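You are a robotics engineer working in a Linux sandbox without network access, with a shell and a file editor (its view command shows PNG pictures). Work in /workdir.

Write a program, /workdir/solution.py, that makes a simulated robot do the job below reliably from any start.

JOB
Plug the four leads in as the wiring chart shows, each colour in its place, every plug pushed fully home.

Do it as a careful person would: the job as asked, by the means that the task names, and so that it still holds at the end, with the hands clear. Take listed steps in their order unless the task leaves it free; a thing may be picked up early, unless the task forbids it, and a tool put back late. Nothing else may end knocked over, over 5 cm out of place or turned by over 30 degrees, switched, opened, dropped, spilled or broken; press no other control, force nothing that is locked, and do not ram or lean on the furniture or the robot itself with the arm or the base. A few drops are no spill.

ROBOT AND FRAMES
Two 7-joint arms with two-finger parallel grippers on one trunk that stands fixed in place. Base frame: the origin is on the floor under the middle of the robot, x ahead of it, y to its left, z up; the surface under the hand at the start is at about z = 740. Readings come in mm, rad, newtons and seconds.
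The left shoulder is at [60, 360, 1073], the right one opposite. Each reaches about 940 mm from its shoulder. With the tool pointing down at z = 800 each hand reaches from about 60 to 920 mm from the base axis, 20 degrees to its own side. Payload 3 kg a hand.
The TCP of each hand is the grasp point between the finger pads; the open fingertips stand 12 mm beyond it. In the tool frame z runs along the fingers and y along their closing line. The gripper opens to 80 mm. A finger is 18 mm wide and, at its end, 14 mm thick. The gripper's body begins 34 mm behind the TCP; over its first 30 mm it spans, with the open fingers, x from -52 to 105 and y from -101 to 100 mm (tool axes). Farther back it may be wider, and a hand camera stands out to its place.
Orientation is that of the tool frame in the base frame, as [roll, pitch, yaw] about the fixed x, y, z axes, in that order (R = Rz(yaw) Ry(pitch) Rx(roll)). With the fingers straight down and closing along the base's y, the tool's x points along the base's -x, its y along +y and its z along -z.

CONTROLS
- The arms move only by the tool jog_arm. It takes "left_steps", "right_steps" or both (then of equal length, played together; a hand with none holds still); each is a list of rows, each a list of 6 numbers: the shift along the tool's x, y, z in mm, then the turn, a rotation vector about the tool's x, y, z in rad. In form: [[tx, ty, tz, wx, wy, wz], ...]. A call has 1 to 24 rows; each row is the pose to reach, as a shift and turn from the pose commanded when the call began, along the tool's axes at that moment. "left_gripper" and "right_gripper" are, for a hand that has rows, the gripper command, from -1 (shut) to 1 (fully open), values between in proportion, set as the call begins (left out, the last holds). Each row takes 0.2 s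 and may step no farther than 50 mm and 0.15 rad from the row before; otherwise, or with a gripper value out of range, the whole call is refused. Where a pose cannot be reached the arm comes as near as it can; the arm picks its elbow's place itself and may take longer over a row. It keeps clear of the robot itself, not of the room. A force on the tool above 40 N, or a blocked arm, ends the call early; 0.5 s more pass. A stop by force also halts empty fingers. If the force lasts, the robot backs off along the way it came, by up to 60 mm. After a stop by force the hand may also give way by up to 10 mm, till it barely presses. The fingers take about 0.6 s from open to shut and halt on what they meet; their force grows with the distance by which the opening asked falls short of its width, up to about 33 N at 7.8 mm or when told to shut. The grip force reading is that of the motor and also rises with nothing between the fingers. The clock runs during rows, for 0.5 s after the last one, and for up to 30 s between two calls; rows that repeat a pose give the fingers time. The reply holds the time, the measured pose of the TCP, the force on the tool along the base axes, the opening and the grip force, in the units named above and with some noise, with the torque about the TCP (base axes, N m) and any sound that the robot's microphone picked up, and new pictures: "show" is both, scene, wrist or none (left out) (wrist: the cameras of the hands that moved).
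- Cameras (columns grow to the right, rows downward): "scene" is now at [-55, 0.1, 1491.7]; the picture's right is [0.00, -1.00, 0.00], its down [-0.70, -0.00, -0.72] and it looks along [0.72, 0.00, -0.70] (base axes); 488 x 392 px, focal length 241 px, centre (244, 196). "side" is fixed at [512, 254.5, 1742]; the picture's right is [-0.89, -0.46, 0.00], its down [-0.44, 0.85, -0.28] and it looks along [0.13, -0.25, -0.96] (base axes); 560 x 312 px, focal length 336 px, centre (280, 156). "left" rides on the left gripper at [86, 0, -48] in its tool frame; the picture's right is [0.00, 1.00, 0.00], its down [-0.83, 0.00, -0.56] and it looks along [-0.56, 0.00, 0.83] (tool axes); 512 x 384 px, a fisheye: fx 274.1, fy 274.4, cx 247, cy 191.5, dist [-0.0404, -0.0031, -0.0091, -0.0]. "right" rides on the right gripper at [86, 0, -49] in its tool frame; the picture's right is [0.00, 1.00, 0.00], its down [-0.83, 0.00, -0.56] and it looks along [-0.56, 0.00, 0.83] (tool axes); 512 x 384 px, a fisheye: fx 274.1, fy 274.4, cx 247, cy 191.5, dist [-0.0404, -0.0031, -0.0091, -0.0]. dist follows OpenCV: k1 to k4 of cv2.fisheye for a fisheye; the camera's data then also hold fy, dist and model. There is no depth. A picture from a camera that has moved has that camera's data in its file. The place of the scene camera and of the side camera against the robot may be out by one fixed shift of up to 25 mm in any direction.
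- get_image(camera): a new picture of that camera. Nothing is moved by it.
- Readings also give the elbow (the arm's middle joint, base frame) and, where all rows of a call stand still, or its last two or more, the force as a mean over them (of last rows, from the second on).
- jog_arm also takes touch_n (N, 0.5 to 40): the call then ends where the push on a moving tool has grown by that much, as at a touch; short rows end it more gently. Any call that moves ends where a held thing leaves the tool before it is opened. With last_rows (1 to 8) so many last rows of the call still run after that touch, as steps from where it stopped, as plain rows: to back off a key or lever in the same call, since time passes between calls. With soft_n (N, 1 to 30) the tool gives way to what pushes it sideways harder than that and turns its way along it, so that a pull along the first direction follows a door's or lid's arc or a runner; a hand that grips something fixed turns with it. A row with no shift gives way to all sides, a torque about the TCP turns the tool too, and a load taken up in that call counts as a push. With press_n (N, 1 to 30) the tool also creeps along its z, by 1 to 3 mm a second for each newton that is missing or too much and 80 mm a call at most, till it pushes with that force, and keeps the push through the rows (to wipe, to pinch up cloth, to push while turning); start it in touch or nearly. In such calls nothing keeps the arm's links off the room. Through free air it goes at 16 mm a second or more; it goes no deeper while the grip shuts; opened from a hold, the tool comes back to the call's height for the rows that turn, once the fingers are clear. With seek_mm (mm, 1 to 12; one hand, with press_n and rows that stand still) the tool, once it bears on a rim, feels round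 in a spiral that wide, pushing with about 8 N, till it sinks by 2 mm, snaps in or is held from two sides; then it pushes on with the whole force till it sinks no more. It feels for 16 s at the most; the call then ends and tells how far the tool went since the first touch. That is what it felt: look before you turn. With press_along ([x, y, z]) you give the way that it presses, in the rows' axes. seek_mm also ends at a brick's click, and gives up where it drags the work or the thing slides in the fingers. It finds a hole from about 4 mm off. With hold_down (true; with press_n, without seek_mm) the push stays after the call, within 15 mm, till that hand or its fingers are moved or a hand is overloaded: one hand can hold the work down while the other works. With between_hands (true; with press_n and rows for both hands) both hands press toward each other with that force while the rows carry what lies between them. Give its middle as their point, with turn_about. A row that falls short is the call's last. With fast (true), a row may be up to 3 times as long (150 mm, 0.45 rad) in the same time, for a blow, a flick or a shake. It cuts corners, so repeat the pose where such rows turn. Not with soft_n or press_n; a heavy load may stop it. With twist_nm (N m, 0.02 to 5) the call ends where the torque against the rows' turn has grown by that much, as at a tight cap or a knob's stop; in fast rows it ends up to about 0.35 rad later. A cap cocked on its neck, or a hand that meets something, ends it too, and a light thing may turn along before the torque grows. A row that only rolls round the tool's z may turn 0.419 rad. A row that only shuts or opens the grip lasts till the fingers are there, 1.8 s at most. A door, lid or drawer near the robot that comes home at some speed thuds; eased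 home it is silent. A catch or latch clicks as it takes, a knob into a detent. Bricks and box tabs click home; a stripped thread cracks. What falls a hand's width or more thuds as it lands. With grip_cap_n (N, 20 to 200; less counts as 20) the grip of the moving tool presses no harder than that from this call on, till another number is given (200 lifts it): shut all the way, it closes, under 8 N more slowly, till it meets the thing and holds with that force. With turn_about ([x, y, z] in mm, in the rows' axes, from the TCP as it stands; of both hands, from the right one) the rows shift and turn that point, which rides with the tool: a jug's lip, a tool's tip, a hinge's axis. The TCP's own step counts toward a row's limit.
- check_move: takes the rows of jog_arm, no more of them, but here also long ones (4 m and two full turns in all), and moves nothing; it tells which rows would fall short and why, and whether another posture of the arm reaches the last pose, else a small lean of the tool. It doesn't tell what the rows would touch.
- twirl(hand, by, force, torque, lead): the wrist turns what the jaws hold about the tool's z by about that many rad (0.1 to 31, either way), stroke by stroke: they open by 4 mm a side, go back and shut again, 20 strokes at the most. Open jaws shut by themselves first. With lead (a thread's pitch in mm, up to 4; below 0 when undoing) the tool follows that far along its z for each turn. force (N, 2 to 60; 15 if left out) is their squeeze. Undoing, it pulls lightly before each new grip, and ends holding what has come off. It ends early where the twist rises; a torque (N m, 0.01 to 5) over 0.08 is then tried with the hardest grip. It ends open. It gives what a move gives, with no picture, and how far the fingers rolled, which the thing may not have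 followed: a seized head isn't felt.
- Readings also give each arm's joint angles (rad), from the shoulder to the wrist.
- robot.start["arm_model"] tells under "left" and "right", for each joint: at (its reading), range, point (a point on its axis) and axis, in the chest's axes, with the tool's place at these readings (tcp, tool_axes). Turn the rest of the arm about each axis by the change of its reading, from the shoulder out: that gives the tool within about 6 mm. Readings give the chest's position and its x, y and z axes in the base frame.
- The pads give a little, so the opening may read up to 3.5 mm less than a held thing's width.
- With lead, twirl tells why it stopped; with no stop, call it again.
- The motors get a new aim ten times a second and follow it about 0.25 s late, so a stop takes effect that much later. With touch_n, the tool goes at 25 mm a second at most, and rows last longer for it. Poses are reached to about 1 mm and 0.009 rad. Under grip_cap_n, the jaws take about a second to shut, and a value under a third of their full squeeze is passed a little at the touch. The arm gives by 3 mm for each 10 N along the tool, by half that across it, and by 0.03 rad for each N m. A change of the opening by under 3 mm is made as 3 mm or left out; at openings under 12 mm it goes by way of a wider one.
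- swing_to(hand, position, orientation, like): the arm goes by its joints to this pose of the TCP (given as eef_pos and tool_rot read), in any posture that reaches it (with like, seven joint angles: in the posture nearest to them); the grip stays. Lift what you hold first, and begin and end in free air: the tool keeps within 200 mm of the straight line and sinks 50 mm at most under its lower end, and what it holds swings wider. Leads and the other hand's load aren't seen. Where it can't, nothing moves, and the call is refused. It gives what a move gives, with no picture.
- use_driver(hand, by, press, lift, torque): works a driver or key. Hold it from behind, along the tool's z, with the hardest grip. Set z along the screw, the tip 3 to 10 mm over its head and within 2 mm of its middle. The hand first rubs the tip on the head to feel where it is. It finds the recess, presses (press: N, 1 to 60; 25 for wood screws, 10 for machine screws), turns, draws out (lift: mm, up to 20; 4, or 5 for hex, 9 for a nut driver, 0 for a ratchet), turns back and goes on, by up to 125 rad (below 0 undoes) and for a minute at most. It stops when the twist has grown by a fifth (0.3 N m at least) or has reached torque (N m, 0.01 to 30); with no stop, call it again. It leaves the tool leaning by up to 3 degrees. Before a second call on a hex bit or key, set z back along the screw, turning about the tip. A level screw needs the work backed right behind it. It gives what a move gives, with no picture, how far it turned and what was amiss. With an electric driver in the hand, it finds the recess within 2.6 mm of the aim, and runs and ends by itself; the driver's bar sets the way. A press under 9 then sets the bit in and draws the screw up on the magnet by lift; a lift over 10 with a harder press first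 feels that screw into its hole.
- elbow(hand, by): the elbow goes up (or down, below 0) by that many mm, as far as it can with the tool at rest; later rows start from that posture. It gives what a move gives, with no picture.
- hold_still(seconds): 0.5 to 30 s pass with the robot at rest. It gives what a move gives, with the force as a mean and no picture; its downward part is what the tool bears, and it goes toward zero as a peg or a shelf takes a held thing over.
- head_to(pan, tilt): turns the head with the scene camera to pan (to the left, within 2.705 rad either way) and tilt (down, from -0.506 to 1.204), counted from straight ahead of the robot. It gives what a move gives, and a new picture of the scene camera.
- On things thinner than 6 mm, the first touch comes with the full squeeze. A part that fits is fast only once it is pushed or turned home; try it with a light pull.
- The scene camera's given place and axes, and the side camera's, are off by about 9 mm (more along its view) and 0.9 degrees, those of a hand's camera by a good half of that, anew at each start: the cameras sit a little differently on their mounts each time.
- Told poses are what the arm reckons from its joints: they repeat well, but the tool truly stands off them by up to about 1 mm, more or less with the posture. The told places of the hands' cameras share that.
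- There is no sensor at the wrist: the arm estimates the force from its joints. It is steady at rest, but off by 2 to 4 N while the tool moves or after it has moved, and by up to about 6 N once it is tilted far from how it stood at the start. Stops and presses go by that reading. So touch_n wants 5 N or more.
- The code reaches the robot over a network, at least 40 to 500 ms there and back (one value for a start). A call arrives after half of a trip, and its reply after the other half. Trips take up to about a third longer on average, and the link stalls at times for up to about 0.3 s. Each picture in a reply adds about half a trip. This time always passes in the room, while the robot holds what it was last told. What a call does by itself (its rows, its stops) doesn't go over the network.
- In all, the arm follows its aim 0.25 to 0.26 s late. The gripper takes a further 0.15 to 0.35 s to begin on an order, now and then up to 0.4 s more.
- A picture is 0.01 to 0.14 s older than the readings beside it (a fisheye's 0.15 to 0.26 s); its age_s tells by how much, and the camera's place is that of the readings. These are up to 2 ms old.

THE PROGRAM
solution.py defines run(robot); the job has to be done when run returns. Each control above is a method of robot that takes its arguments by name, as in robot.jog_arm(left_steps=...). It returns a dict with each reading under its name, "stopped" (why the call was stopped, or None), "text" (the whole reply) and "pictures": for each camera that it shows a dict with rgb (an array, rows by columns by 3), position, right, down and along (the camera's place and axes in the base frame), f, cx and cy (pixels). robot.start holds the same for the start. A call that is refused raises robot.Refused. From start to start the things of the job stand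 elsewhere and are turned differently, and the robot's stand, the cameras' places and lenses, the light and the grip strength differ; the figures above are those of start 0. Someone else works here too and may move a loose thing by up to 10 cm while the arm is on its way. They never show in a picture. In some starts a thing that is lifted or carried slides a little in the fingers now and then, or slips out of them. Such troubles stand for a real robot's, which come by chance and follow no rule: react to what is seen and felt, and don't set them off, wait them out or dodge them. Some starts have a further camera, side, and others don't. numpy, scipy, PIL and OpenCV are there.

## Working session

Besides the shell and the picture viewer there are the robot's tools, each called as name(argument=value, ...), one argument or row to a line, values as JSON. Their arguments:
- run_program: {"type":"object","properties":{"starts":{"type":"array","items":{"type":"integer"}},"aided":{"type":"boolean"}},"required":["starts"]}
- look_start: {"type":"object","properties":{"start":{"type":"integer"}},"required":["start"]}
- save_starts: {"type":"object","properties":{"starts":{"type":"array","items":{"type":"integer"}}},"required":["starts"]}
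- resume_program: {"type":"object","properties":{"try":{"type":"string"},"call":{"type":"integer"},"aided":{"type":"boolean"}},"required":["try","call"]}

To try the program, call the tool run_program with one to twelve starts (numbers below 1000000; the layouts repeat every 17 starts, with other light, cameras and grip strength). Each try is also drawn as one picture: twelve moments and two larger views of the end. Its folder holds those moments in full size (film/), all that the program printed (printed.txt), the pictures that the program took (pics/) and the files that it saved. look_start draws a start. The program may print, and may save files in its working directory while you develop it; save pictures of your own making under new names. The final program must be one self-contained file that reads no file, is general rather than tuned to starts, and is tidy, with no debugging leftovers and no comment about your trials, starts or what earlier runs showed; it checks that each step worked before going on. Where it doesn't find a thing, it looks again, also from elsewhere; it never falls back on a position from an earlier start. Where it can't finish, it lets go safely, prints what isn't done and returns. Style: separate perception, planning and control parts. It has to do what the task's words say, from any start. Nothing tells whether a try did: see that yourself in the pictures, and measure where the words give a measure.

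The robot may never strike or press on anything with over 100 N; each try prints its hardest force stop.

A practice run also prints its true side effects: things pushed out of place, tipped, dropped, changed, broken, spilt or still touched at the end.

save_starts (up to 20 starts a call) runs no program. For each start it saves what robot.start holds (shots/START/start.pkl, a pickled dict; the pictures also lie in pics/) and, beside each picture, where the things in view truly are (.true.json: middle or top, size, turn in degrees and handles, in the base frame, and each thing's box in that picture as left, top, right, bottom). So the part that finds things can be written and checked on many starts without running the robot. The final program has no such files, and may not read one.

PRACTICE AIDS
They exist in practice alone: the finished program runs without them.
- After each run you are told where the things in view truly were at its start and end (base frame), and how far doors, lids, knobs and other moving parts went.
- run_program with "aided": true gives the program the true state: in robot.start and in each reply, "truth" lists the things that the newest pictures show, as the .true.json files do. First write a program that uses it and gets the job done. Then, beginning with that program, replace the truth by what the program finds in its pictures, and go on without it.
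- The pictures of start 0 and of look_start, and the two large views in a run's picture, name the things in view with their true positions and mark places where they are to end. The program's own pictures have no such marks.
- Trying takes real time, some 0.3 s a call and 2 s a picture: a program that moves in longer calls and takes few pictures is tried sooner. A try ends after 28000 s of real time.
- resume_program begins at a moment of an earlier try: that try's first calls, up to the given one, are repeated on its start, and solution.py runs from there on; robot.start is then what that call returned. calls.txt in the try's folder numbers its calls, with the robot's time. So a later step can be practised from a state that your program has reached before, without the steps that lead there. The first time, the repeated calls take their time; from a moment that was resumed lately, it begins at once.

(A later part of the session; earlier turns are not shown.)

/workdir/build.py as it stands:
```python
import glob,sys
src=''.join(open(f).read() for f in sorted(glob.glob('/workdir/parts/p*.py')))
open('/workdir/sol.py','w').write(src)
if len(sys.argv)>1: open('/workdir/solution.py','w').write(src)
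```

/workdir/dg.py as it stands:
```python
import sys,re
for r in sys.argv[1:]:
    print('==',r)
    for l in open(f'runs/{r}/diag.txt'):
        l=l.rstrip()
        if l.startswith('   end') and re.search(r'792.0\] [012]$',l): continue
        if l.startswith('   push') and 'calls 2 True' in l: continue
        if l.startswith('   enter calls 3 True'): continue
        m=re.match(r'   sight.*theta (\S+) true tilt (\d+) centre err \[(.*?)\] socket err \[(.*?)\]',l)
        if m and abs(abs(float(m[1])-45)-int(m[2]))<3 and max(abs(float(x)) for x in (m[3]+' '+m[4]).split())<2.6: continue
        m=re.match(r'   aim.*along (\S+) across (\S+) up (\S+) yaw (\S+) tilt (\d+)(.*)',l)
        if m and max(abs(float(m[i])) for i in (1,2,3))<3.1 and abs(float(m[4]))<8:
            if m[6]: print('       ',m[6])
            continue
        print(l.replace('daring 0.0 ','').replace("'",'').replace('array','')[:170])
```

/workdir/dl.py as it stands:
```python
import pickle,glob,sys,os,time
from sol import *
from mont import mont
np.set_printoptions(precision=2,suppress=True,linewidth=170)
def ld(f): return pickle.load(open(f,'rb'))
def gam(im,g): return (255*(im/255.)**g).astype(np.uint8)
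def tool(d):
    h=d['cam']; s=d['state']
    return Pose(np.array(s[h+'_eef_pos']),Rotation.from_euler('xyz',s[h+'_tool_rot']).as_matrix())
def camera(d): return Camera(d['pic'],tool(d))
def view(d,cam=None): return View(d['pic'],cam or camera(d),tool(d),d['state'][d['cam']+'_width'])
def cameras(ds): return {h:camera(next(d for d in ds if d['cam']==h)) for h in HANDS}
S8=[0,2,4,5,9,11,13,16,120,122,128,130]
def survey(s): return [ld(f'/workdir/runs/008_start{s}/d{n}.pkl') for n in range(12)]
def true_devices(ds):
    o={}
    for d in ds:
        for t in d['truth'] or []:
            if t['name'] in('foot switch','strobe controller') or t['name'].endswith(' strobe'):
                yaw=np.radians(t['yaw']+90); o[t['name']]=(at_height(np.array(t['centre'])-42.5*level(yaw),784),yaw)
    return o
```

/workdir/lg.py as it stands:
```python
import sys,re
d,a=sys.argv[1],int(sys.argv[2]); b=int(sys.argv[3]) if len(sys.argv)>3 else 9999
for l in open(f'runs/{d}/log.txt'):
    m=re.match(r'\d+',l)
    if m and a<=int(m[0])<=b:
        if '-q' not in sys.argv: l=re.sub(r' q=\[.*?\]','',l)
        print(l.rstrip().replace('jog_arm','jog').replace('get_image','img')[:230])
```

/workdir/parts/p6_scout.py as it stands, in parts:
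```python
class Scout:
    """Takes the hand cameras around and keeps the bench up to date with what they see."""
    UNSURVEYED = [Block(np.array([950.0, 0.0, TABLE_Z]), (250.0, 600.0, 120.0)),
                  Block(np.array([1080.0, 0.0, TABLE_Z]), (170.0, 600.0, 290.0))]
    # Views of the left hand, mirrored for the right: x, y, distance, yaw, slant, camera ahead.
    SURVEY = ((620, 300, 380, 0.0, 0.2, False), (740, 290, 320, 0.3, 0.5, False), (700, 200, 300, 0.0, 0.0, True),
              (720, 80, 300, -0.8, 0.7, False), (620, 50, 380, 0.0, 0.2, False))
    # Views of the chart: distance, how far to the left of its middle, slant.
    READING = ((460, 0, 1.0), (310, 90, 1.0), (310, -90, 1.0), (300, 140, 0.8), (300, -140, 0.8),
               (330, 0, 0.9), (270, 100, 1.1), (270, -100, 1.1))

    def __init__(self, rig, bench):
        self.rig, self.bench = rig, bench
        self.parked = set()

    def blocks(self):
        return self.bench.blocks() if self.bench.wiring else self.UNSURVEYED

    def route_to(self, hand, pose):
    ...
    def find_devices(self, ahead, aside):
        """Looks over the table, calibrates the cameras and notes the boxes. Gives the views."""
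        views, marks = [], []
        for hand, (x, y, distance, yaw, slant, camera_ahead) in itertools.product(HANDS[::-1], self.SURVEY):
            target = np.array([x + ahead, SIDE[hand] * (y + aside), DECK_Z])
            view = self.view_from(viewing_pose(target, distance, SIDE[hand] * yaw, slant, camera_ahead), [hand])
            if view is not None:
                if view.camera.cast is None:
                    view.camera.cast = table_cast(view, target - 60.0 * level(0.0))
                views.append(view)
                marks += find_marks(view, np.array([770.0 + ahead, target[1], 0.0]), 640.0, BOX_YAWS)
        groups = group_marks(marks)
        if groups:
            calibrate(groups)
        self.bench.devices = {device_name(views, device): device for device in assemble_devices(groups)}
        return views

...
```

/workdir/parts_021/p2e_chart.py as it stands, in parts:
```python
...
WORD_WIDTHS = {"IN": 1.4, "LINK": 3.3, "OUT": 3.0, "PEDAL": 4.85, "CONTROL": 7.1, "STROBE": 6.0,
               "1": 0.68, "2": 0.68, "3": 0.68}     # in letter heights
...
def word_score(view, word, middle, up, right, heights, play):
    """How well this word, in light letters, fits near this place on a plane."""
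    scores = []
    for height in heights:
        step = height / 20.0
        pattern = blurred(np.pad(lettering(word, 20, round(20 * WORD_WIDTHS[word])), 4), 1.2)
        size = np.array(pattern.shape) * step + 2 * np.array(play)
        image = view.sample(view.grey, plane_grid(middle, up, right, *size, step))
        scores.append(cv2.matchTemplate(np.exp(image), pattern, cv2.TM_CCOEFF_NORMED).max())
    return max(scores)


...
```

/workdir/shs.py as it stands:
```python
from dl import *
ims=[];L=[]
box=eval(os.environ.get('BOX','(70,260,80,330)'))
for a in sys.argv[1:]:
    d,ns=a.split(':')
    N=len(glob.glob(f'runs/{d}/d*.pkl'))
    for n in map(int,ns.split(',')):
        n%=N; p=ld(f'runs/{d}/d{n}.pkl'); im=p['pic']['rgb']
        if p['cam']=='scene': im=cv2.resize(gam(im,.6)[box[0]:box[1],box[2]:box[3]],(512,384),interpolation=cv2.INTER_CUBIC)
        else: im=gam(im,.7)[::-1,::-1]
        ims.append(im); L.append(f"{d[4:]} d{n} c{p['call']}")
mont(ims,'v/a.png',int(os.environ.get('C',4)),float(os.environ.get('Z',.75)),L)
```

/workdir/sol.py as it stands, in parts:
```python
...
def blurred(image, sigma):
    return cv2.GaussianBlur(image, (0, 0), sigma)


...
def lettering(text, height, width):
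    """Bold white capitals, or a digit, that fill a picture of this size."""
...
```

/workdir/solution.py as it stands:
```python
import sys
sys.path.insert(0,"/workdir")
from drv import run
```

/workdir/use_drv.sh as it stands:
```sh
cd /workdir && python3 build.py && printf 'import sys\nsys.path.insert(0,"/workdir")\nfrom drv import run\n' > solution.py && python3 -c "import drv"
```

```bash
cd /workdir && python3 - <<'E'
def sub(f,a,b):
    s=open(f).read(); assert s.count(a)==1,(f,a,s.count(a)); open(f,'w').write(s.replace(a,b))
f='parts/p2e_chart.py'
sub(f,'''    scores = []
    for height in heights:
        step = height / 20.0
        pattern = blurred(np.pad(lettering(word, 20, round(20 * WORD_WIDTHS[word])), 4), 1.2)
''','''    blank = 18 if word == "IN" else 4       # at its ends; these letters are also within LINK
    pattern = blurred(np.pad(lettering(word, 20, round(20 * WORD_WIDTHS[word])), ((4, 4), (blank, blank))), 1.2)
    scores = []
    for height in heights:
        step = height / 20.0
''')
sub(f,'< 400.0','< 430.0')
f='parts/p6_scout.py'
sub(f,'''    READING = ((460, 0, 1.0), (310, 90, 1.0), (310, -90, 1.0), (300, 140, 0.8), (300, -140, 0.8),
               (330, 0, 0.9), (270, 100, 1.1), (270, -100, 1.1))
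''','''    READING = ((460, 0, 1.0), (330, 90, 1.1), (330, -90, 1.1), (340, 110, 1.2), (340, -110, 1.2),
               (350, 0, 1.1), (290, 100, 1.0), (290, -100, 1.0))
''')
sub(f,'if self.bench.wiring else self.UNSURVEYED','if self.bench.devices else self.UNSURVEYED')
sub(f,'''        views, marks = [], []
''','''        views, marks, self.bench.devices = [], [], {}
''')
E
python3 build.py; python3 t_chart3.py $(cd runs; ls -d 02[12]_*) | cut -c1-400
```

```text
0 320 90 score [0.73 0.81 0.87] margin [0.16 0.25 0.36] []
320 350 86 score [0.71 0.83 0.88] margin [0.23 0.29 0.35] []
350 380 20 score [0.79 0.84 0.89] margin [0.22 0.24 0.32] []
380 420 154 score [0.8  0.84 0.89] margin [0.22 0.26 0.32] []
420 470 27 score [0.8  0.82 0.88] margin [0.25 0.25 0.32] []
470 600 163 score [0.78 0.81 0.88] margin [0.19 0.25 0.3 ] []
```

```bash
cd /workdir && bash use_drv.sh
```

```text
(no output)
```

run_program(
  starts=[0,2,4,9,13,11],
  aided=true,
)

```text
start 0: the program ran to its end; ended at 630 s after 403 calls; force stops 0; side effects: none; picture: runs/023_start0/film.png
truly, at the start (base frame, mm): yellow lead middle [558.0, 45.0, 743.0]; yellow plug middle [658.0, 97.0, 747.0], turned -94.0 degrees; yellow plug middle [649.0, -23.0, 747.0], turned -94.0 degrees; red lead middle [585.0, -362.0, 743.0]; red plug middle [672.0, -290.0, 747.0], turned -82.0 degrees; red plug middle [688.0, -409.0, 747.0], turned -82.0 degrees; blue lead middle [593.0, 311.0, 743.0]; blue plug middle [706.0, 320.0, 747.0], turned -117.0 degrees; blue plug middle [651.0, 214.0, 747.0], turned -117.0 degrees; green lead middle [552.0, -101.0, 743.0]; green plug middle [662.0, -76.0, 747.0], turned -109.0 degrees; green plug middle [623.0, -189.0, 747.0], turned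 -109.0 degrees; second strobe middle [859.0, -212.0, 799.0], turned -86.0 degrees; first strobe middle [841.0, -26.0, 799.0], turned -101.0 degrees; strobe controller middle [864.0, 167.0, 762.0], turned -98.0 degrees; third strobe middle [861.0, -399.0, 799.0], turned -98.0 degrees
truly, at the end (base frame, mm): yellow lead middle [858.0, 258.0, 887.0]; yellow plug middle [828.0, 212.0, 792.0], turned 108.0 degrees; yellow plug middle [869.0, 324.0, 792.0], turned 63.0 degrees; red lead middle [816.0, 111.0, 847.0]; red plug middle [816.0, 133.0, 792.0], turned 109.0 degrees; red plug middle [807.0, 22.0, 792.0], turned 53.0 degrees; blue lead middle [801.0, -126.0, 887.0]; blue plug middle [814.0, -175.0, 792.0], turned 141.0 degrees; blue plug middle [791.0, -56.0, 792.0], turned 84.0 degrees; green lead middle [816.0, -271.0, 835.0]; green plug middle [820.0, -255.0, 792.0], turned 129.0 degrees; green plug middle [825.0, -354.0, 792.0], turned 48.0 degrees
All leads are plugged in as the chart shows.
DONE 8 t 630.2 calls 402 pics 77

start 2: the program ran to its end; ended at 853 s after 494 calls; force stops 5, the hardest at 40 N; side effects: none; picture: runs/023_start2/film.png
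truly, at the start (base frame, mm): yellow lead middle [534.0, 0.0, 743.0]; yellow plug middle [617.0, 76.0, 747.0], turned -79.0 degrees; yellow plug middle [639.0, -42.0, 747.0], turned -79.0 degrees; red lead middle [538.0, -414.0, 743.0]; red plug middle [621.0, -338.0, 747.0], turned -79.0 degrees; red plug middle [643.0, -456.0, 747.0], turned -79.0 degrees; blue lead middle [505.0, 251.0, 743.0]; blue plug middle [613.0, 284.0, 747.0], turned -105.0 degrees; blue plug middle [582.0, 168.0, 747.0], turned -105.0 degrees; green lead middle [475.0, -182.0, 743.0]; green plug middle [515.0, -76.0, 747.0], turned -53.0 degrees; green plug middle [588.0, -172.0, 747.0], turned -53.0 degrees; second strobe middle [802.0, -215.0, 799.0], turned -90.0 degrees; strobe controller middle [788.0, 168.0, 762.0], turned -88.0 degrees; third strobe middle [816.0, -409.0, 799.0], turned -122.0 degrees; first strobe middle [814.0, -33.0, 799.0], turned -101.0 degrees
truly, at the end (base frame, mm): yellow lead middle [800.0, 252.0, 880.0]; yellow plug middle [752.0, 231.0, 792.0], turned 159.0 degrees; yellow plug middle [795.0, 304.0, 792.0], turned 55.0 degrees; red lead middle [758.0, 112.0, 833.0]; red plug middle [746.0, 152.0, 792.0], turned 115.0 degrees; red plug middle [780.0, 15.0, 792.0], turned 30.0 degrees; blue lead middle [766.0, -152.0, 842.0]; blue plug middle [765.0, -64.0, 792.0], turned 111.0 degrees; blue plug middle [760.0, -175.0, 792.0], turned 35.0 degrees; green lead middle [770.0, -275.0, 835.0]; green plug middle [760.0, -255.0, 792.0], turned 126.0 degrees; green plug middle [801.0, -352.0, 792.0], turned 37.0 degrees
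Setback: the fingers missed the BLUE plug
Setback: stopped (left hand): the force on the tool passed its limit at 40 N (the readings are from after the stop); the commanded pose is now the measured one
Setback: stopped (left hand): the force on the tool passed its limit at 40 N (the readings are from after the stop); the commanded pose is now the measured one
Setback: no plug can be taken
Setback: no plug can be taken
STOP no plug can be taken
DONE 7 t 851.7 calls 493 pics 115

start 4: the program ran to its end; ended at 731 s after 438 calls; force stops 1, the hardest at 40 N; side effects: none; picture: runs/023_start4/film.png
truly, at the start (base frame, mm): yellow lead middle [451.0, 165.0, 743.0]; yellow plug middle [563.0, 157.0, 747.0], turned -126.0 degrees; yellow plug middle [493.0, 60.0, 747.0], turned -126.0 degrees; red lead middle [440.0, -388.0, 743.0]; red plug middle [505.0, -296.0, 747.0], turned -68.0 degrees; red plug middle [551.0, -407.0, 747.0], turned -68.0 degrees; blue lead middle [476.0, 362.0, 743.0]; blue plug middle [589.0, 358.0, 747.0], turned -124.0 degrees; blue plug middle [522.0, 258.0, 747.0], turned -124.0 degrees; green lead middle [411.0, -131.0, 743.0]; green plug middle [504.0, -65.0, 747.0], turned -87.0 degrees; green plug middle [511.0, -185.0, 747.0], turned -87.0 degrees; second strobe middle [745.0, -171.0, 799.0], turned -86.0 degrees; first strobe middle [745.0, 16.0, 799.0], turned -96.0 degrees; third strobe middle [778.0, -348.0, 799.0], turned -89.0 degrees; foot switch middle [732.0, 358.0, 768.0], turned -92.0 degrees
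truly, at the end (base frame, mm): yellow lead middle [706.0, 316.0, 889.0]; yellow plug middle [719.0, 259.0, 792.0], turned 125.0 degrees; yellow plug middle [690.0, 359.0, 792.0], turned 33.0 degrees; red lead middle [717.0, 151.0, 833.0]; red plug middle [725.0, 179.0, 792.0], turned 112.0 degrees; red plug middle [708.0, 60.0, 792.0], turned 39.0 degrees; blue lead middle [676.0, -93.0, 875.0]; blue plug middle [698.0, -19.0, 792.0], turned 73.0 degrees; blue plug middle [700.0, -134.0, 792.0], turned -60.0 degrees; green lead middle [709.0, -232.0, 832.0]; green plug middle [706.0, -214.0, 792.0], turned 129.0 degrees; green plug middle [733.0, -310.0, 792.0], turned 49.0 degrees
All leads are plugged in as the chart shows.
DONE 8 t 731.2 calls 437 pics 81

start 9: the program ran to its end; ended at 694 s after 402 calls; force stops 0; side effects: none; picture: runs/023_start9/film.png
truly, at the start (base frame, mm): yellow lead middle [513.0, 220.0, 743.0]; yellow plug middle [621.0, 254.0, 747.0], turned -105.0 degrees; yellow plug middle [591.0, 137.0, 747.0], turned -105.0 degrees; red lead middle [501.0, -242.0, 743.0]; red plug middle [574.0, -156.0, 747.0], turned -73.0 degrees; red plug middle [610.0, -270.0, 747.0], turned -73.0 degrees; blue lead middle [549.0, 495.0, 743.0]; blue plug middle [662.0, 502.0, 747.0], turned -119.0 degrees; blue plug middle [605.0, 397.0, 747.0], turned -119.0 degrees; green lead middle [440.0, 2.0, 743.0]; green plug middle [537.0, 61.0, 747.0], turned -91.0 degrees; green plug middle [535.0, -59.0, 747.0], turned -91.0 degrees; strobe controller middle [756.0, 319.0, 762.0], turned -86.0 degrees; first strobe middle [745.0, 123.0, 799.0], turned -92.0 degrees; foot switch middle [796.0, 462.0, 768.0], turned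 -93.0 degrees; second strobe middle [780.0, -54.0, 799.0], turned -88.0 degrees
truly, at the end (base frame, mm): yellow lead middle [743.0, 399.0, 886.0]; yellow plug middle [711.0, 356.0, 792.0], turned 100.0 degrees; yellow plug middle [753.0, 465.0, 792.0], turned 61.0 degrees; red lead middle [713.0, 227.0, 888.0]; red plug middle [704.0, 164.0, 792.0], turned 102.0 degrees; red plug middle [718.0, 276.0, 792.0], turned 27.0 degrees; blue lead middle [718.0, 27.0, 888.0]; blue plug middle [737.0, -16.0, 792.0], turned 158.0 degrees; blue plug middle [701.0, 85.0, 792.0], turned 49.0 degrees; green lead middle [737.0, -154.0, 889.0]; green plug middle [732.0, -195.0, 792.0], turned 155.0 degrees; green plug middle [739.0, -96.0, 792.0], turned 59.0 degrees
Setback: the RED plug does not go into CONTROL OUT
All leads are plugged in as the chart shows.
DONE 8 t 693.5 calls 401 pics 84

start 13: the program ran to its end; ended at 874 s after 383 calls; force stops 4, the hardest at 40 N; side effects: none; picture: runs/023_start13/film.png
truly, at the start (base frame, mm): yellow lead middle [482.0, 270.0, 743.0]; yellow plug middle [595.0, 265.0, 747.0], turned -125.0 degrees; yellow plug middle [526.0, 166.0, 747.0], turned -125.0 degrees; red lead middle [468.0, -173.0, 743.0]; red plug middle [572.0, -130.0, 747.0], turned -99.0 degrees; red plug middle [553.0, -248.0, 747.0], turned -99.0 degrees; blue lead middle [469.0, 419.0, 743.0]; blue plug middle [576.0, 455.0, 747.0], turned -103.0 degrees; blue plug middle [548.0, 339.0, 747.0], turned -103.0 degrees; green lead middle [447.0, -25.0, 743.0]; green plug middle [501.0, 75.0, 747.0], turned -60.0 degrees; green plug middle [560.0, -30.0, 747.0], turned -60.0 degrees; second strobe middle [742.0, -65.0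, 799.0], turned -91.0 degrees; third strobe middle [786.0, -240.0, 799.0], turned -86.0 degrees; first strobe middle [758.0, 115.0, 799.0], turned -101.0 degrees; strobe controller middle [743.0, 318.0, 762.0], turned -91.0 degrees
truly, at the end (base frame, mm): yellow lead middle [717.0, 395.0, 889.0]; yellow plug middle [701.0, 359.0, 792.0], turned 117.0 degrees; yellow plug middle [728.0, 450.0, 792.0], turned 54.0 degrees; red lead middle [705.0, 250.0, 831.0]; red plug middle [700.0, 279.0, 792.0], turned 128.0 degrees; red plug middle [724.0, 163.0, 792.0], turned 35.0 degrees; blue lead middle [702.0, 63.0, 833.0]; blue plug middle [709.0, 84.0, 792.0], turned 120.0 degrees; blue plug middle [699.0, -24.0, 792.0], turned 35.0 degrees; green lead middle [706.0, -126.0, 833.0]; green plug middle [699.0, -104.0, 792.0], turned 127.0 degrees; green plug middle [741.0, -204.0, 792.0], turned 72.0 degrees
Setback: the YELLOW plug has been moved
All leads are plugged in as the chart shows.
DONE 8 t 873.3 calls 382 pics 80

start 11: the program ran to its end; ended at 903 s after 435 calls; force stops 3, the hardest at 84 N; side effects: none; picture: runs/023_start11/film.png
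truly, at the start (base frame, mm): yellow lead middle [558.0, 213.0, 743.0]; yellow plug middle [665.0, 250.0, 747.0], turned -103.0 degrees; yellow plug middle [638.0, 133.0, 747.0], turned -103.0 degrees; red lead middle [612.0, -306.0, 743.0]; red plug middle [671.0, -210.0, 747.0], turned -64.0 degrees; red plug middle [724.0, -318.0, 747.0], turned -64.0 degrees; blue lead middle [644.0, 478.0, 743.0]; blue plug middle [731.0, 550.0, 747.0], turned -83.0 degrees; blue plug middle [746.0, 431.0, 747.0], turned -83.0 degrees; green lead middle [603.0, -26.0, 743.0]; green plug middle [714.0, -3.0, 747.0], turned -110.0 degrees; green plug middle [672.0, -116.0, 747.0], turned -110.0 degrees
truly, at the end (base frame, mm): yellow lead middle [806.0, 395.0, 881.0]; yellow plug middle [842.0, 464.0, 792.0], turned 57.0 degrees; yellow plug middle [808.0, 350.0, 792.0], turned -82.0 degrees; red lead middle [836.0, 229.0, 836.0]; red plug middle [791.0, 166.0, 792.0], turned 103.0 degrees; red plug middle [798.0, 270.0, 792.0], turned 22.0 degrees; blue lead middle [799.0, 22.0, 886.0]; blue plug middle [808.0, -9.0, 792.0], turned 118.0 degrees; blue plug middle [788.0, 86.0, 792.0], turned 58.0 degrees; green lead middle [804.0, -118.0, 826.0]; green plug middle [800.0, -88.0, 792.0], turned 122.0 degrees; green plug middle [828.0, -202.0, 792.0], turned 54.0 degrees
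Setback: there is no free way for the left arm
Setback: stopped (left hand): the force on the tool passed its limit at 84 N (the readings are from after the stop); the commanded pose is now the measured one
Setback: stopped (left hand): the force on the tool passed its limit at 47 N (the readings are from after the stop); the commanded pose is now the measured one
All leads are plugged in as the chart shows.
DONE 8 t 902.5 calls 434 pics 84
```

```bash
cd /workdir && python3 dg.py 023_start2 023_start11 | cut -c1-150 | grep -v heights; python3 land2.py 023_start{0,2,4,9,13,11} | cut -c5-
```

```text
== 023_start2
[c34 d11] wiring ok True True
[c34 d11] GREEN lean 0.79 skew 0.00 (STROBE 2, LINK) right cost 2.6 yaw 0.60 t 63.1
[c75 d19] GREEN lean 0.52 skew -0.25 (STROBE 3, IN) right cost 1.5 yaw 0.15 t 133.8
         rel [-117.   24.] dir -137
[c105 d25] BLUE lean 0.79 skew 0.25 (STROBE 1, LINK) right cost 1.4 yaw 0.45 t 179.4
[c150 d33] BLUE lean -0.30 skew 0.40 (move, False, ([-226.,  -50.])) left cost 0.1 yaw -0.58 t 249.7
   aim [c162 d35] err along 2.4 across 1.2 up -8.6 yaw -5 tilt 86 rel [-107.  119.] dir 178
[c170 d35] Setback: the fingers missed the BLUE plug
[c174 d36] BLUE lean 0.52 skew 0.00 (STROBE 2, IN) left cost 0.6 yaw -0.15 t 296.1
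         rel [-104.  116.] dir -173
   sight [c195 d41] theta 60.6 true tilt 11 centre err [1.4 0.5 0.3] socket err [ 2.2 -0.4] w 13.3
   push [c203 d41] from 8.2 to 29.9 calls 5 True [-2.   7.5 21.3]
[c206 d42] YELLOW lean 0.79 skew 0.00 (PEDAL, OUT) left cost 1.3 yaw -0.60 t 358.3
[c208 d42] Setback: stopped (left hand): the force on the tool passed its limit at 40 N (the readings are from after the stop); the commanded pose is 
[c208 d42] YELLOW lean 0.79 skew 0.00 (PEDAL, OUT) left cost 1.3 yaw -0.60 t 363.1
[c210 d42] Setback: stopped (left hand): the force on the tool passed its limit at 40 N (the readings are from after the stop); the commanded pose is 
[c210 d42] YELLOW lean 0.79 skew 0.25 (PEDAL, OUT) left cost 1.4 yaw -0.60 t 367.4
[c249 d50] YELLOW lean 0.52 skew 0.00 (CONTROL, PEDAL) left cost 2.0 yaw 0.15 t 426.9
         rel [-120.   -2.] dir 150
[c276 d56] RED lean 0.79 skew 0.00 (CONTROL, OUT) right cost 2.0 yaw 0.60 t 466.6
[c318 d64] RED lean 0.52 skew -0.25 (STROBE 1, IN) left cost 1.4 yaw -0.00 t 535.0
         rel [-128.   38.] dir -144
[c412 d89] Setback: no plug can be taken
[c458 d103] Setback: no plug can be taken
STOP no plug can be taken
DONE 7 t 851.7 calls 493 pics 115
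== 023_start11
[c34 d11] wiring ok True True
[c34 d11] GREEN lean 0.79 skew 0.00 (STROBE 2, LINK) right cost 3.8 yaw 0.60 t 65.3
[c74 d19] GREEN lean -0.30 skew 0.00 (move, False, ([-235.,   38.])) right cost 0.3 yaw -0.96 t 132.7
         rel [-114.   27.] dir -139
[c97 d22] GREEN lean 0.65 skew 0.25 (STROBE 3, IN) right cost 1.4 yaw 0.15 t 175.0
         rel [-162.   23.] dir -151
[c125 d28] BLUE lean 0.79 skew 0.00 (STROBE 1, LINK) left cost 1.7 yaw -0.60 t 216.0
[c171 d36] BLUE lean -0.30 skew 0.00 (move, False, ([-221.,  -65.])) left cost 0.2 yaw 1.08 t 291.1
         rel [-117.  -22.] dir 145
[c194 d39] BLUE lean 0.52 skew 0.00 (STROBE 2, IN) left cost 1.3 yaw -0.00 t 332.0
         rel [-127.  -28.] dir 178
[c222 d45] RED lean 0.79 skew 0.00 (STROBE 1, IN) right cost 4.0 yaw 0.15 t 373.8
[c223 d45] Setback: there is no free way for the left arm
[c223 d45] RED lean 0.79 skew 0.00 (STROBE 1, IN) right cost 4.0 yaw 0.15 t 405.9
[c226 d45] Setback: stopped (left hand): the force on the tool passed its limit at 84 N (the readings are from after the stop); the commanded pose is 
[c226 d45] RED lean 0.79 skew 0.25 (STROBE 1, IN) right cost 3.0 yaw 0.15 t 440.8
[c228 d45] Setback: stopped (left hand): the force on the tool passed its limit at 47 N (the readings are from after the stop); the commanded pose is 
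[c228 d45] RED lean 0.79 skew 0.25 (STROBE 1, IN) right cost 3.0 yaw 0.15 t 475.0
   push [c267 d51] from 10.8 to 30.0 calls 3 True [-14.7  -7.7  21.6]
[c278 d53] RED lean -0.30 skew 0.00 (move, False, ([-233.,  -47.])) left cost 0.2 yaw 0.99 t 591.8
         rel [-69.  64.] dir 178
[c301 d56] RED lean 0.79 skew 0.00 (CONTROL, OUT) left cost 0.6 yaw -0.15 daring 1.0 t 629.5
   aim [c308 d58] err along -2.0 across -1.0 up 1.0 yaw -13 tilt 82 rel [-203.  -30.] dir -148
   push [c328 d61] from 11.6 to 29.9 calls 3 True [-5.3  2.5 20.9]
[c331 d62] YELLOW lean 0.79 skew 0.00 (PEDAL, OUT) left cost 1.3 yaw -0.60 daring 1.0 t 710.0
   sight [c361 d68] theta 45.6 true tilt 1 centre err [ 2.1  0.5 -0.5] socket err [ 2.7 -2.8] w 13.0
[c371 d70] YELLOW lean -0.30 skew 0.00 (move, False, ([-216.,   98.])) left cost 0.1 yaw -1.22 t 801.4
         rel [-66.  33.] dir 121
[c391 d73] YELLOW lean 0.79 skew 0.00 (CONTROL, PEDAL) left cost 0.6 yaw -0.15 t 832.2
         rel [-164.   69.] dir 117
All leads are plugged in as the chart shows.
DONE 8 t 902.5 calls 434 pics 84
start0  red r curl  1 side -0.38 yaw*side -0.45 zA 904 B in hand frame  -10  -78 t58  final -135  -87
start11 red r curl  1 side -0.44 yaw*side -0.15 zA 903 B in hand frame  -26  -51 t64  final  -81  -64
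start4  blu l curl  1 side -0.73 yaw*side  0.30 zA 903 B in hand frame  -15   17 t69  final  -97  -12
start11 yel l curl  1 side -0.63 yaw*side  0.60 zA 902 B in hand frame   12  -50 t68  final  -70  -42
start9  red r curl  1 side  0.94 yaw*side  0.15 zA 902 B in hand frame  -65   51 t52  final -123   26
start0  blu l curl -1 side -0.82 yaw*side  0.30 zA 903 B in hand frame  -61   45 t55  final -111    2
start13 blu r curl  1 side  0.67 yaw*side  0.45 zA 902 B in hand frame  -41   92 t54  final -117   77
start2  blu r curl  1 side  0.77 yaw*side  0.45 zA 903 B in hand frame  -31   97 t48  final -121  118
start4  red r curl  1 side  0.59 yaw*side  0.45 zA 904 B in hand frame  -34   70 t49  final -144   32
start0  gre r curl  1 side  0.52 yaw*side  0.60 zA 904 B in hand frame  -36   63 t52  final -132   25
start0  yel l curl -1 side -0.56 yaw*side  0.60 zA 903 B in hand frame  -24   95 t51  final -162   46
start11 blu l curl -1 side -0.69 yaw*side  0.60 zA 903 B in hand frame  -18   63 t48  final -125   15
start11 gre r curl  1 side  0.64 yaw*side  0.60 zA 903 B in hand frame  -32   65 t49  final -122   19
start13 gre r curl  1 side  0.74 yaw*side  0.60 zA 903 B in hand frame  -50   84 t51  final -132   20
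start13 red r curl  1 side  0.66 yaw*side  0.60 zA 904 B in hand frame  -57   64 t54  final -167   -5
start13 yel l curl -1 side -0.68 yaw*side  0.60 zA 902 B in hand frame  -26   72 t49  final -154   27
start2  gre r curl  1 side  0.70 yaw*side  0.60 zA 903 B in hand frame  -19   69 t45  final -126   15
start2  red r curl  1 side  0.64 yaw*side  0.60 zA 903 B in hand frame  -43   81 t53  final -138   31
start2  yel l curl -1 side -0.13 yaw*side  0.60 zA 903 B in hand frame  -25   45 t55  final -129   -4
start4  yel r curl  1 side  0.71 yaw*side  0.60 zA 903 B in hand frame  -38   81 t51  final -141   39
start9  blu l curl -1 side -0.73 yaw*side  0.60 zA 903 B in hand frame  -24   65 t50  final -133   18
start9  gre l curl -1 side -0.69 yaw*side  0.60 zA 902 B in hand frame  -39   75 t54  final -136   24
start9  yel l curl -1 side -0.62 yaw*side  0.60 zA 902 B in hand frame  -34   90 t54  final -153   46
start4  gre r curl  1 side  0.90 yaw*side  0.75 zA 904 B in hand frame   -6   78 t45  final -134   14
```

```bash
cd /workdir && python3 lg.py 023_start11 212 232 | cut -c1-210; python3 lg.py 023_start2 203 213 | cut -c1-210;  python3 shs.py 023_start11:39,40,44,45,46 023_start2:33,34,35,42,43,70,72
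```

```text
212 swing_to l t=357.7 p=[751.9, -10.4, 894.8] F=[0.9, 0.9, -0.1] w=13.1 dq=0.01
213 img left d43
214 swing_to l t=359.2 p=[760.1, -10.4, 873.9] F=[2.5, 2.2, 0.2] w=13.1 dq=0.01
215 img left d44
216 jog l t=361.3 p=[799.3, -10.5, 845.3] F=[3.9, 2.8, 0.1] w=13.1
217 jog l t=364.0 p=[799.6, -10.1, 825.9] F=[2.1, 1.7, 2.5] w=13.1  {'touch_n': 10.0}
218 jog l t=367.4 p=[799.5, -9.7, 806.2] F=[-0.4, 5.9, 16.8] w=13.1  {'touch_n': 28.0} ['heard: snap']
219 jog l t=370.1 p=[799.6, -9.5, 806.1] F=[0.7, 5.1, 19.3] w=13.1  {'press_n': 21.0}
220 jog l t=372.3 p=[799.5, -9.4, 806.0] F=[3.2, 1.0, 0.5] w=30.2  {'left_gripper': -0.25}
221 jog l t=373.8 p=[738.4, -9.7, 838.0] F=[3.2, 0.3, -0.9] w=30.2
222 img left d45
223 jog l t=405.9 p=[710.1, -11.1, 936.7] F=[1.5, 0.7, 1.8] w=30.2
224 jog l t=437.8 p=[683.6, -12.3, 1036.0] F=[3.4, 3.1, -1.4] w=30.2
225 jog l t=438.7 p=[680.1, -11.3, 1037.5] F=[2.4, 1.4, 0.3] w=30.2
226 swing_to l t=440.8 p=[653.8, 144.7, 769.2] F=[1.9, 0.9, 4.5] w=30.1 dq=0.69  ['stopped (left hand): the force on the tool passed its limit at 84 N (the readings are from after the stop); the commanded pose 
227 jog l t=472.7 p=[623.9, 144.0, 868.5] F=[2.7, 0.2, 0.7] w=27.2
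228 swing_to l t=475.0 p=[571.5, 186.6, 762.1] F=[0.4, 3.9, 0.9] w=26.9 dq=0.39  ['stopped (left hand): the force on the tool passed its limit at 47 N (the readings are from after the stop); the commanded pose 
229 swing_to l t=506.4 p=[541.4, 186.0, 862.6] F=[2.5, 0.0, 1.6] w=24.0 dq=0.00
230 swing_to l t=508.7 p=[440.1, 237.7, 791.1] F=[2.5, 0.4, -0.5] w=24.0 dq=0.02
231 swing_to l t=511.0 p=[482.4, 339.5, 962.5] F=[1.2, -1.4, 0.8] w=24.0 dq=0.05
232 swing_to l t=513.8 p=[309.7, 639.9, 1229.8] F=[2.4, 0.3, 0.1] w=24.0 dq=0.24
203 jog l t=354.5 p=[754.7, -174.9, 806.0] F=[-2.0, 7.5, 21.3] w=13.3  {'press_n': 21.0}
204 jog l t=356.7 p=[754.6, -174.9, 805.9] F=[3.6, 0.2, 0.0] w=30.0  {'left_gripper': -0.25}
205 jog l t=358.3 p=[695.0, -165.8, 838.3] F=[4.9, 0.0, 0.0] w=30.0
206 img left d42
207 jog l t=361.0 p=[666.1, -165.3, 935.9] F=[4.6, 1.2, -1.5] w=30.0
208 swing_to l t=363.1 p=[623.8, -88.5, 770.0] F=[2.4, 0.5, -0.1] w=30.0 dq=0.60  ['stopped (left hand): the force on the tool passed its limit at 40 N (the readings are from after the stop); the commanded pose
209 jog l t=365.3 p=[593.4, -88.4, 869.5] F=[2.0, 0.5, -1.1] w=30.0
210 swing_to l t=367.4 p=[555.0, -76.4, 771.2] F=[1.5, -0.3, 2.1] w=30.0 dq=0.12  ['stopped (left hand): the force on the tool passed its limit at 40 N (the readings are from after the stop); the commanded pose
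211 swing_to l t=369.8 p=[618.0, -67.5, 847.3] F=[0.4, -1.1, -0.2] w=30.0 dq=0.06
212 jog l t=371.6 p=[618.0, -67.6, 847.3] F=[0.5, -0.4, -0.4] w=79.8  {'left_gripper': 1.0}
213 img left d43
```

```bash
cd /workdir && wc -l parts/*.py && ls runs | tail -20
```

```text
  221 parts/p1_base.py
   93 parts/p2_see.py
  192 parts/p2b_sockets.py
  113 parts/p2c_leads.py
  114 parts/p2d_hold.py
   74 parts/p2e_chart.py
  239 parts/p3_arm.py
  326 parts/p4_plan.py
  132 parts/p5_rig.py
  139 parts/p6_scout.py
  311 parts/p7_job.py
 1954 total
020_start6
020_start7
021_start1
021_start10
021_start13
021_start2
021_start3
021_start8
022_start0
022_start11
022_start13
022_start2
022_start4
022_start9
023_start0
023_start11
023_start13
023_start2
023_start4
023_start9
```

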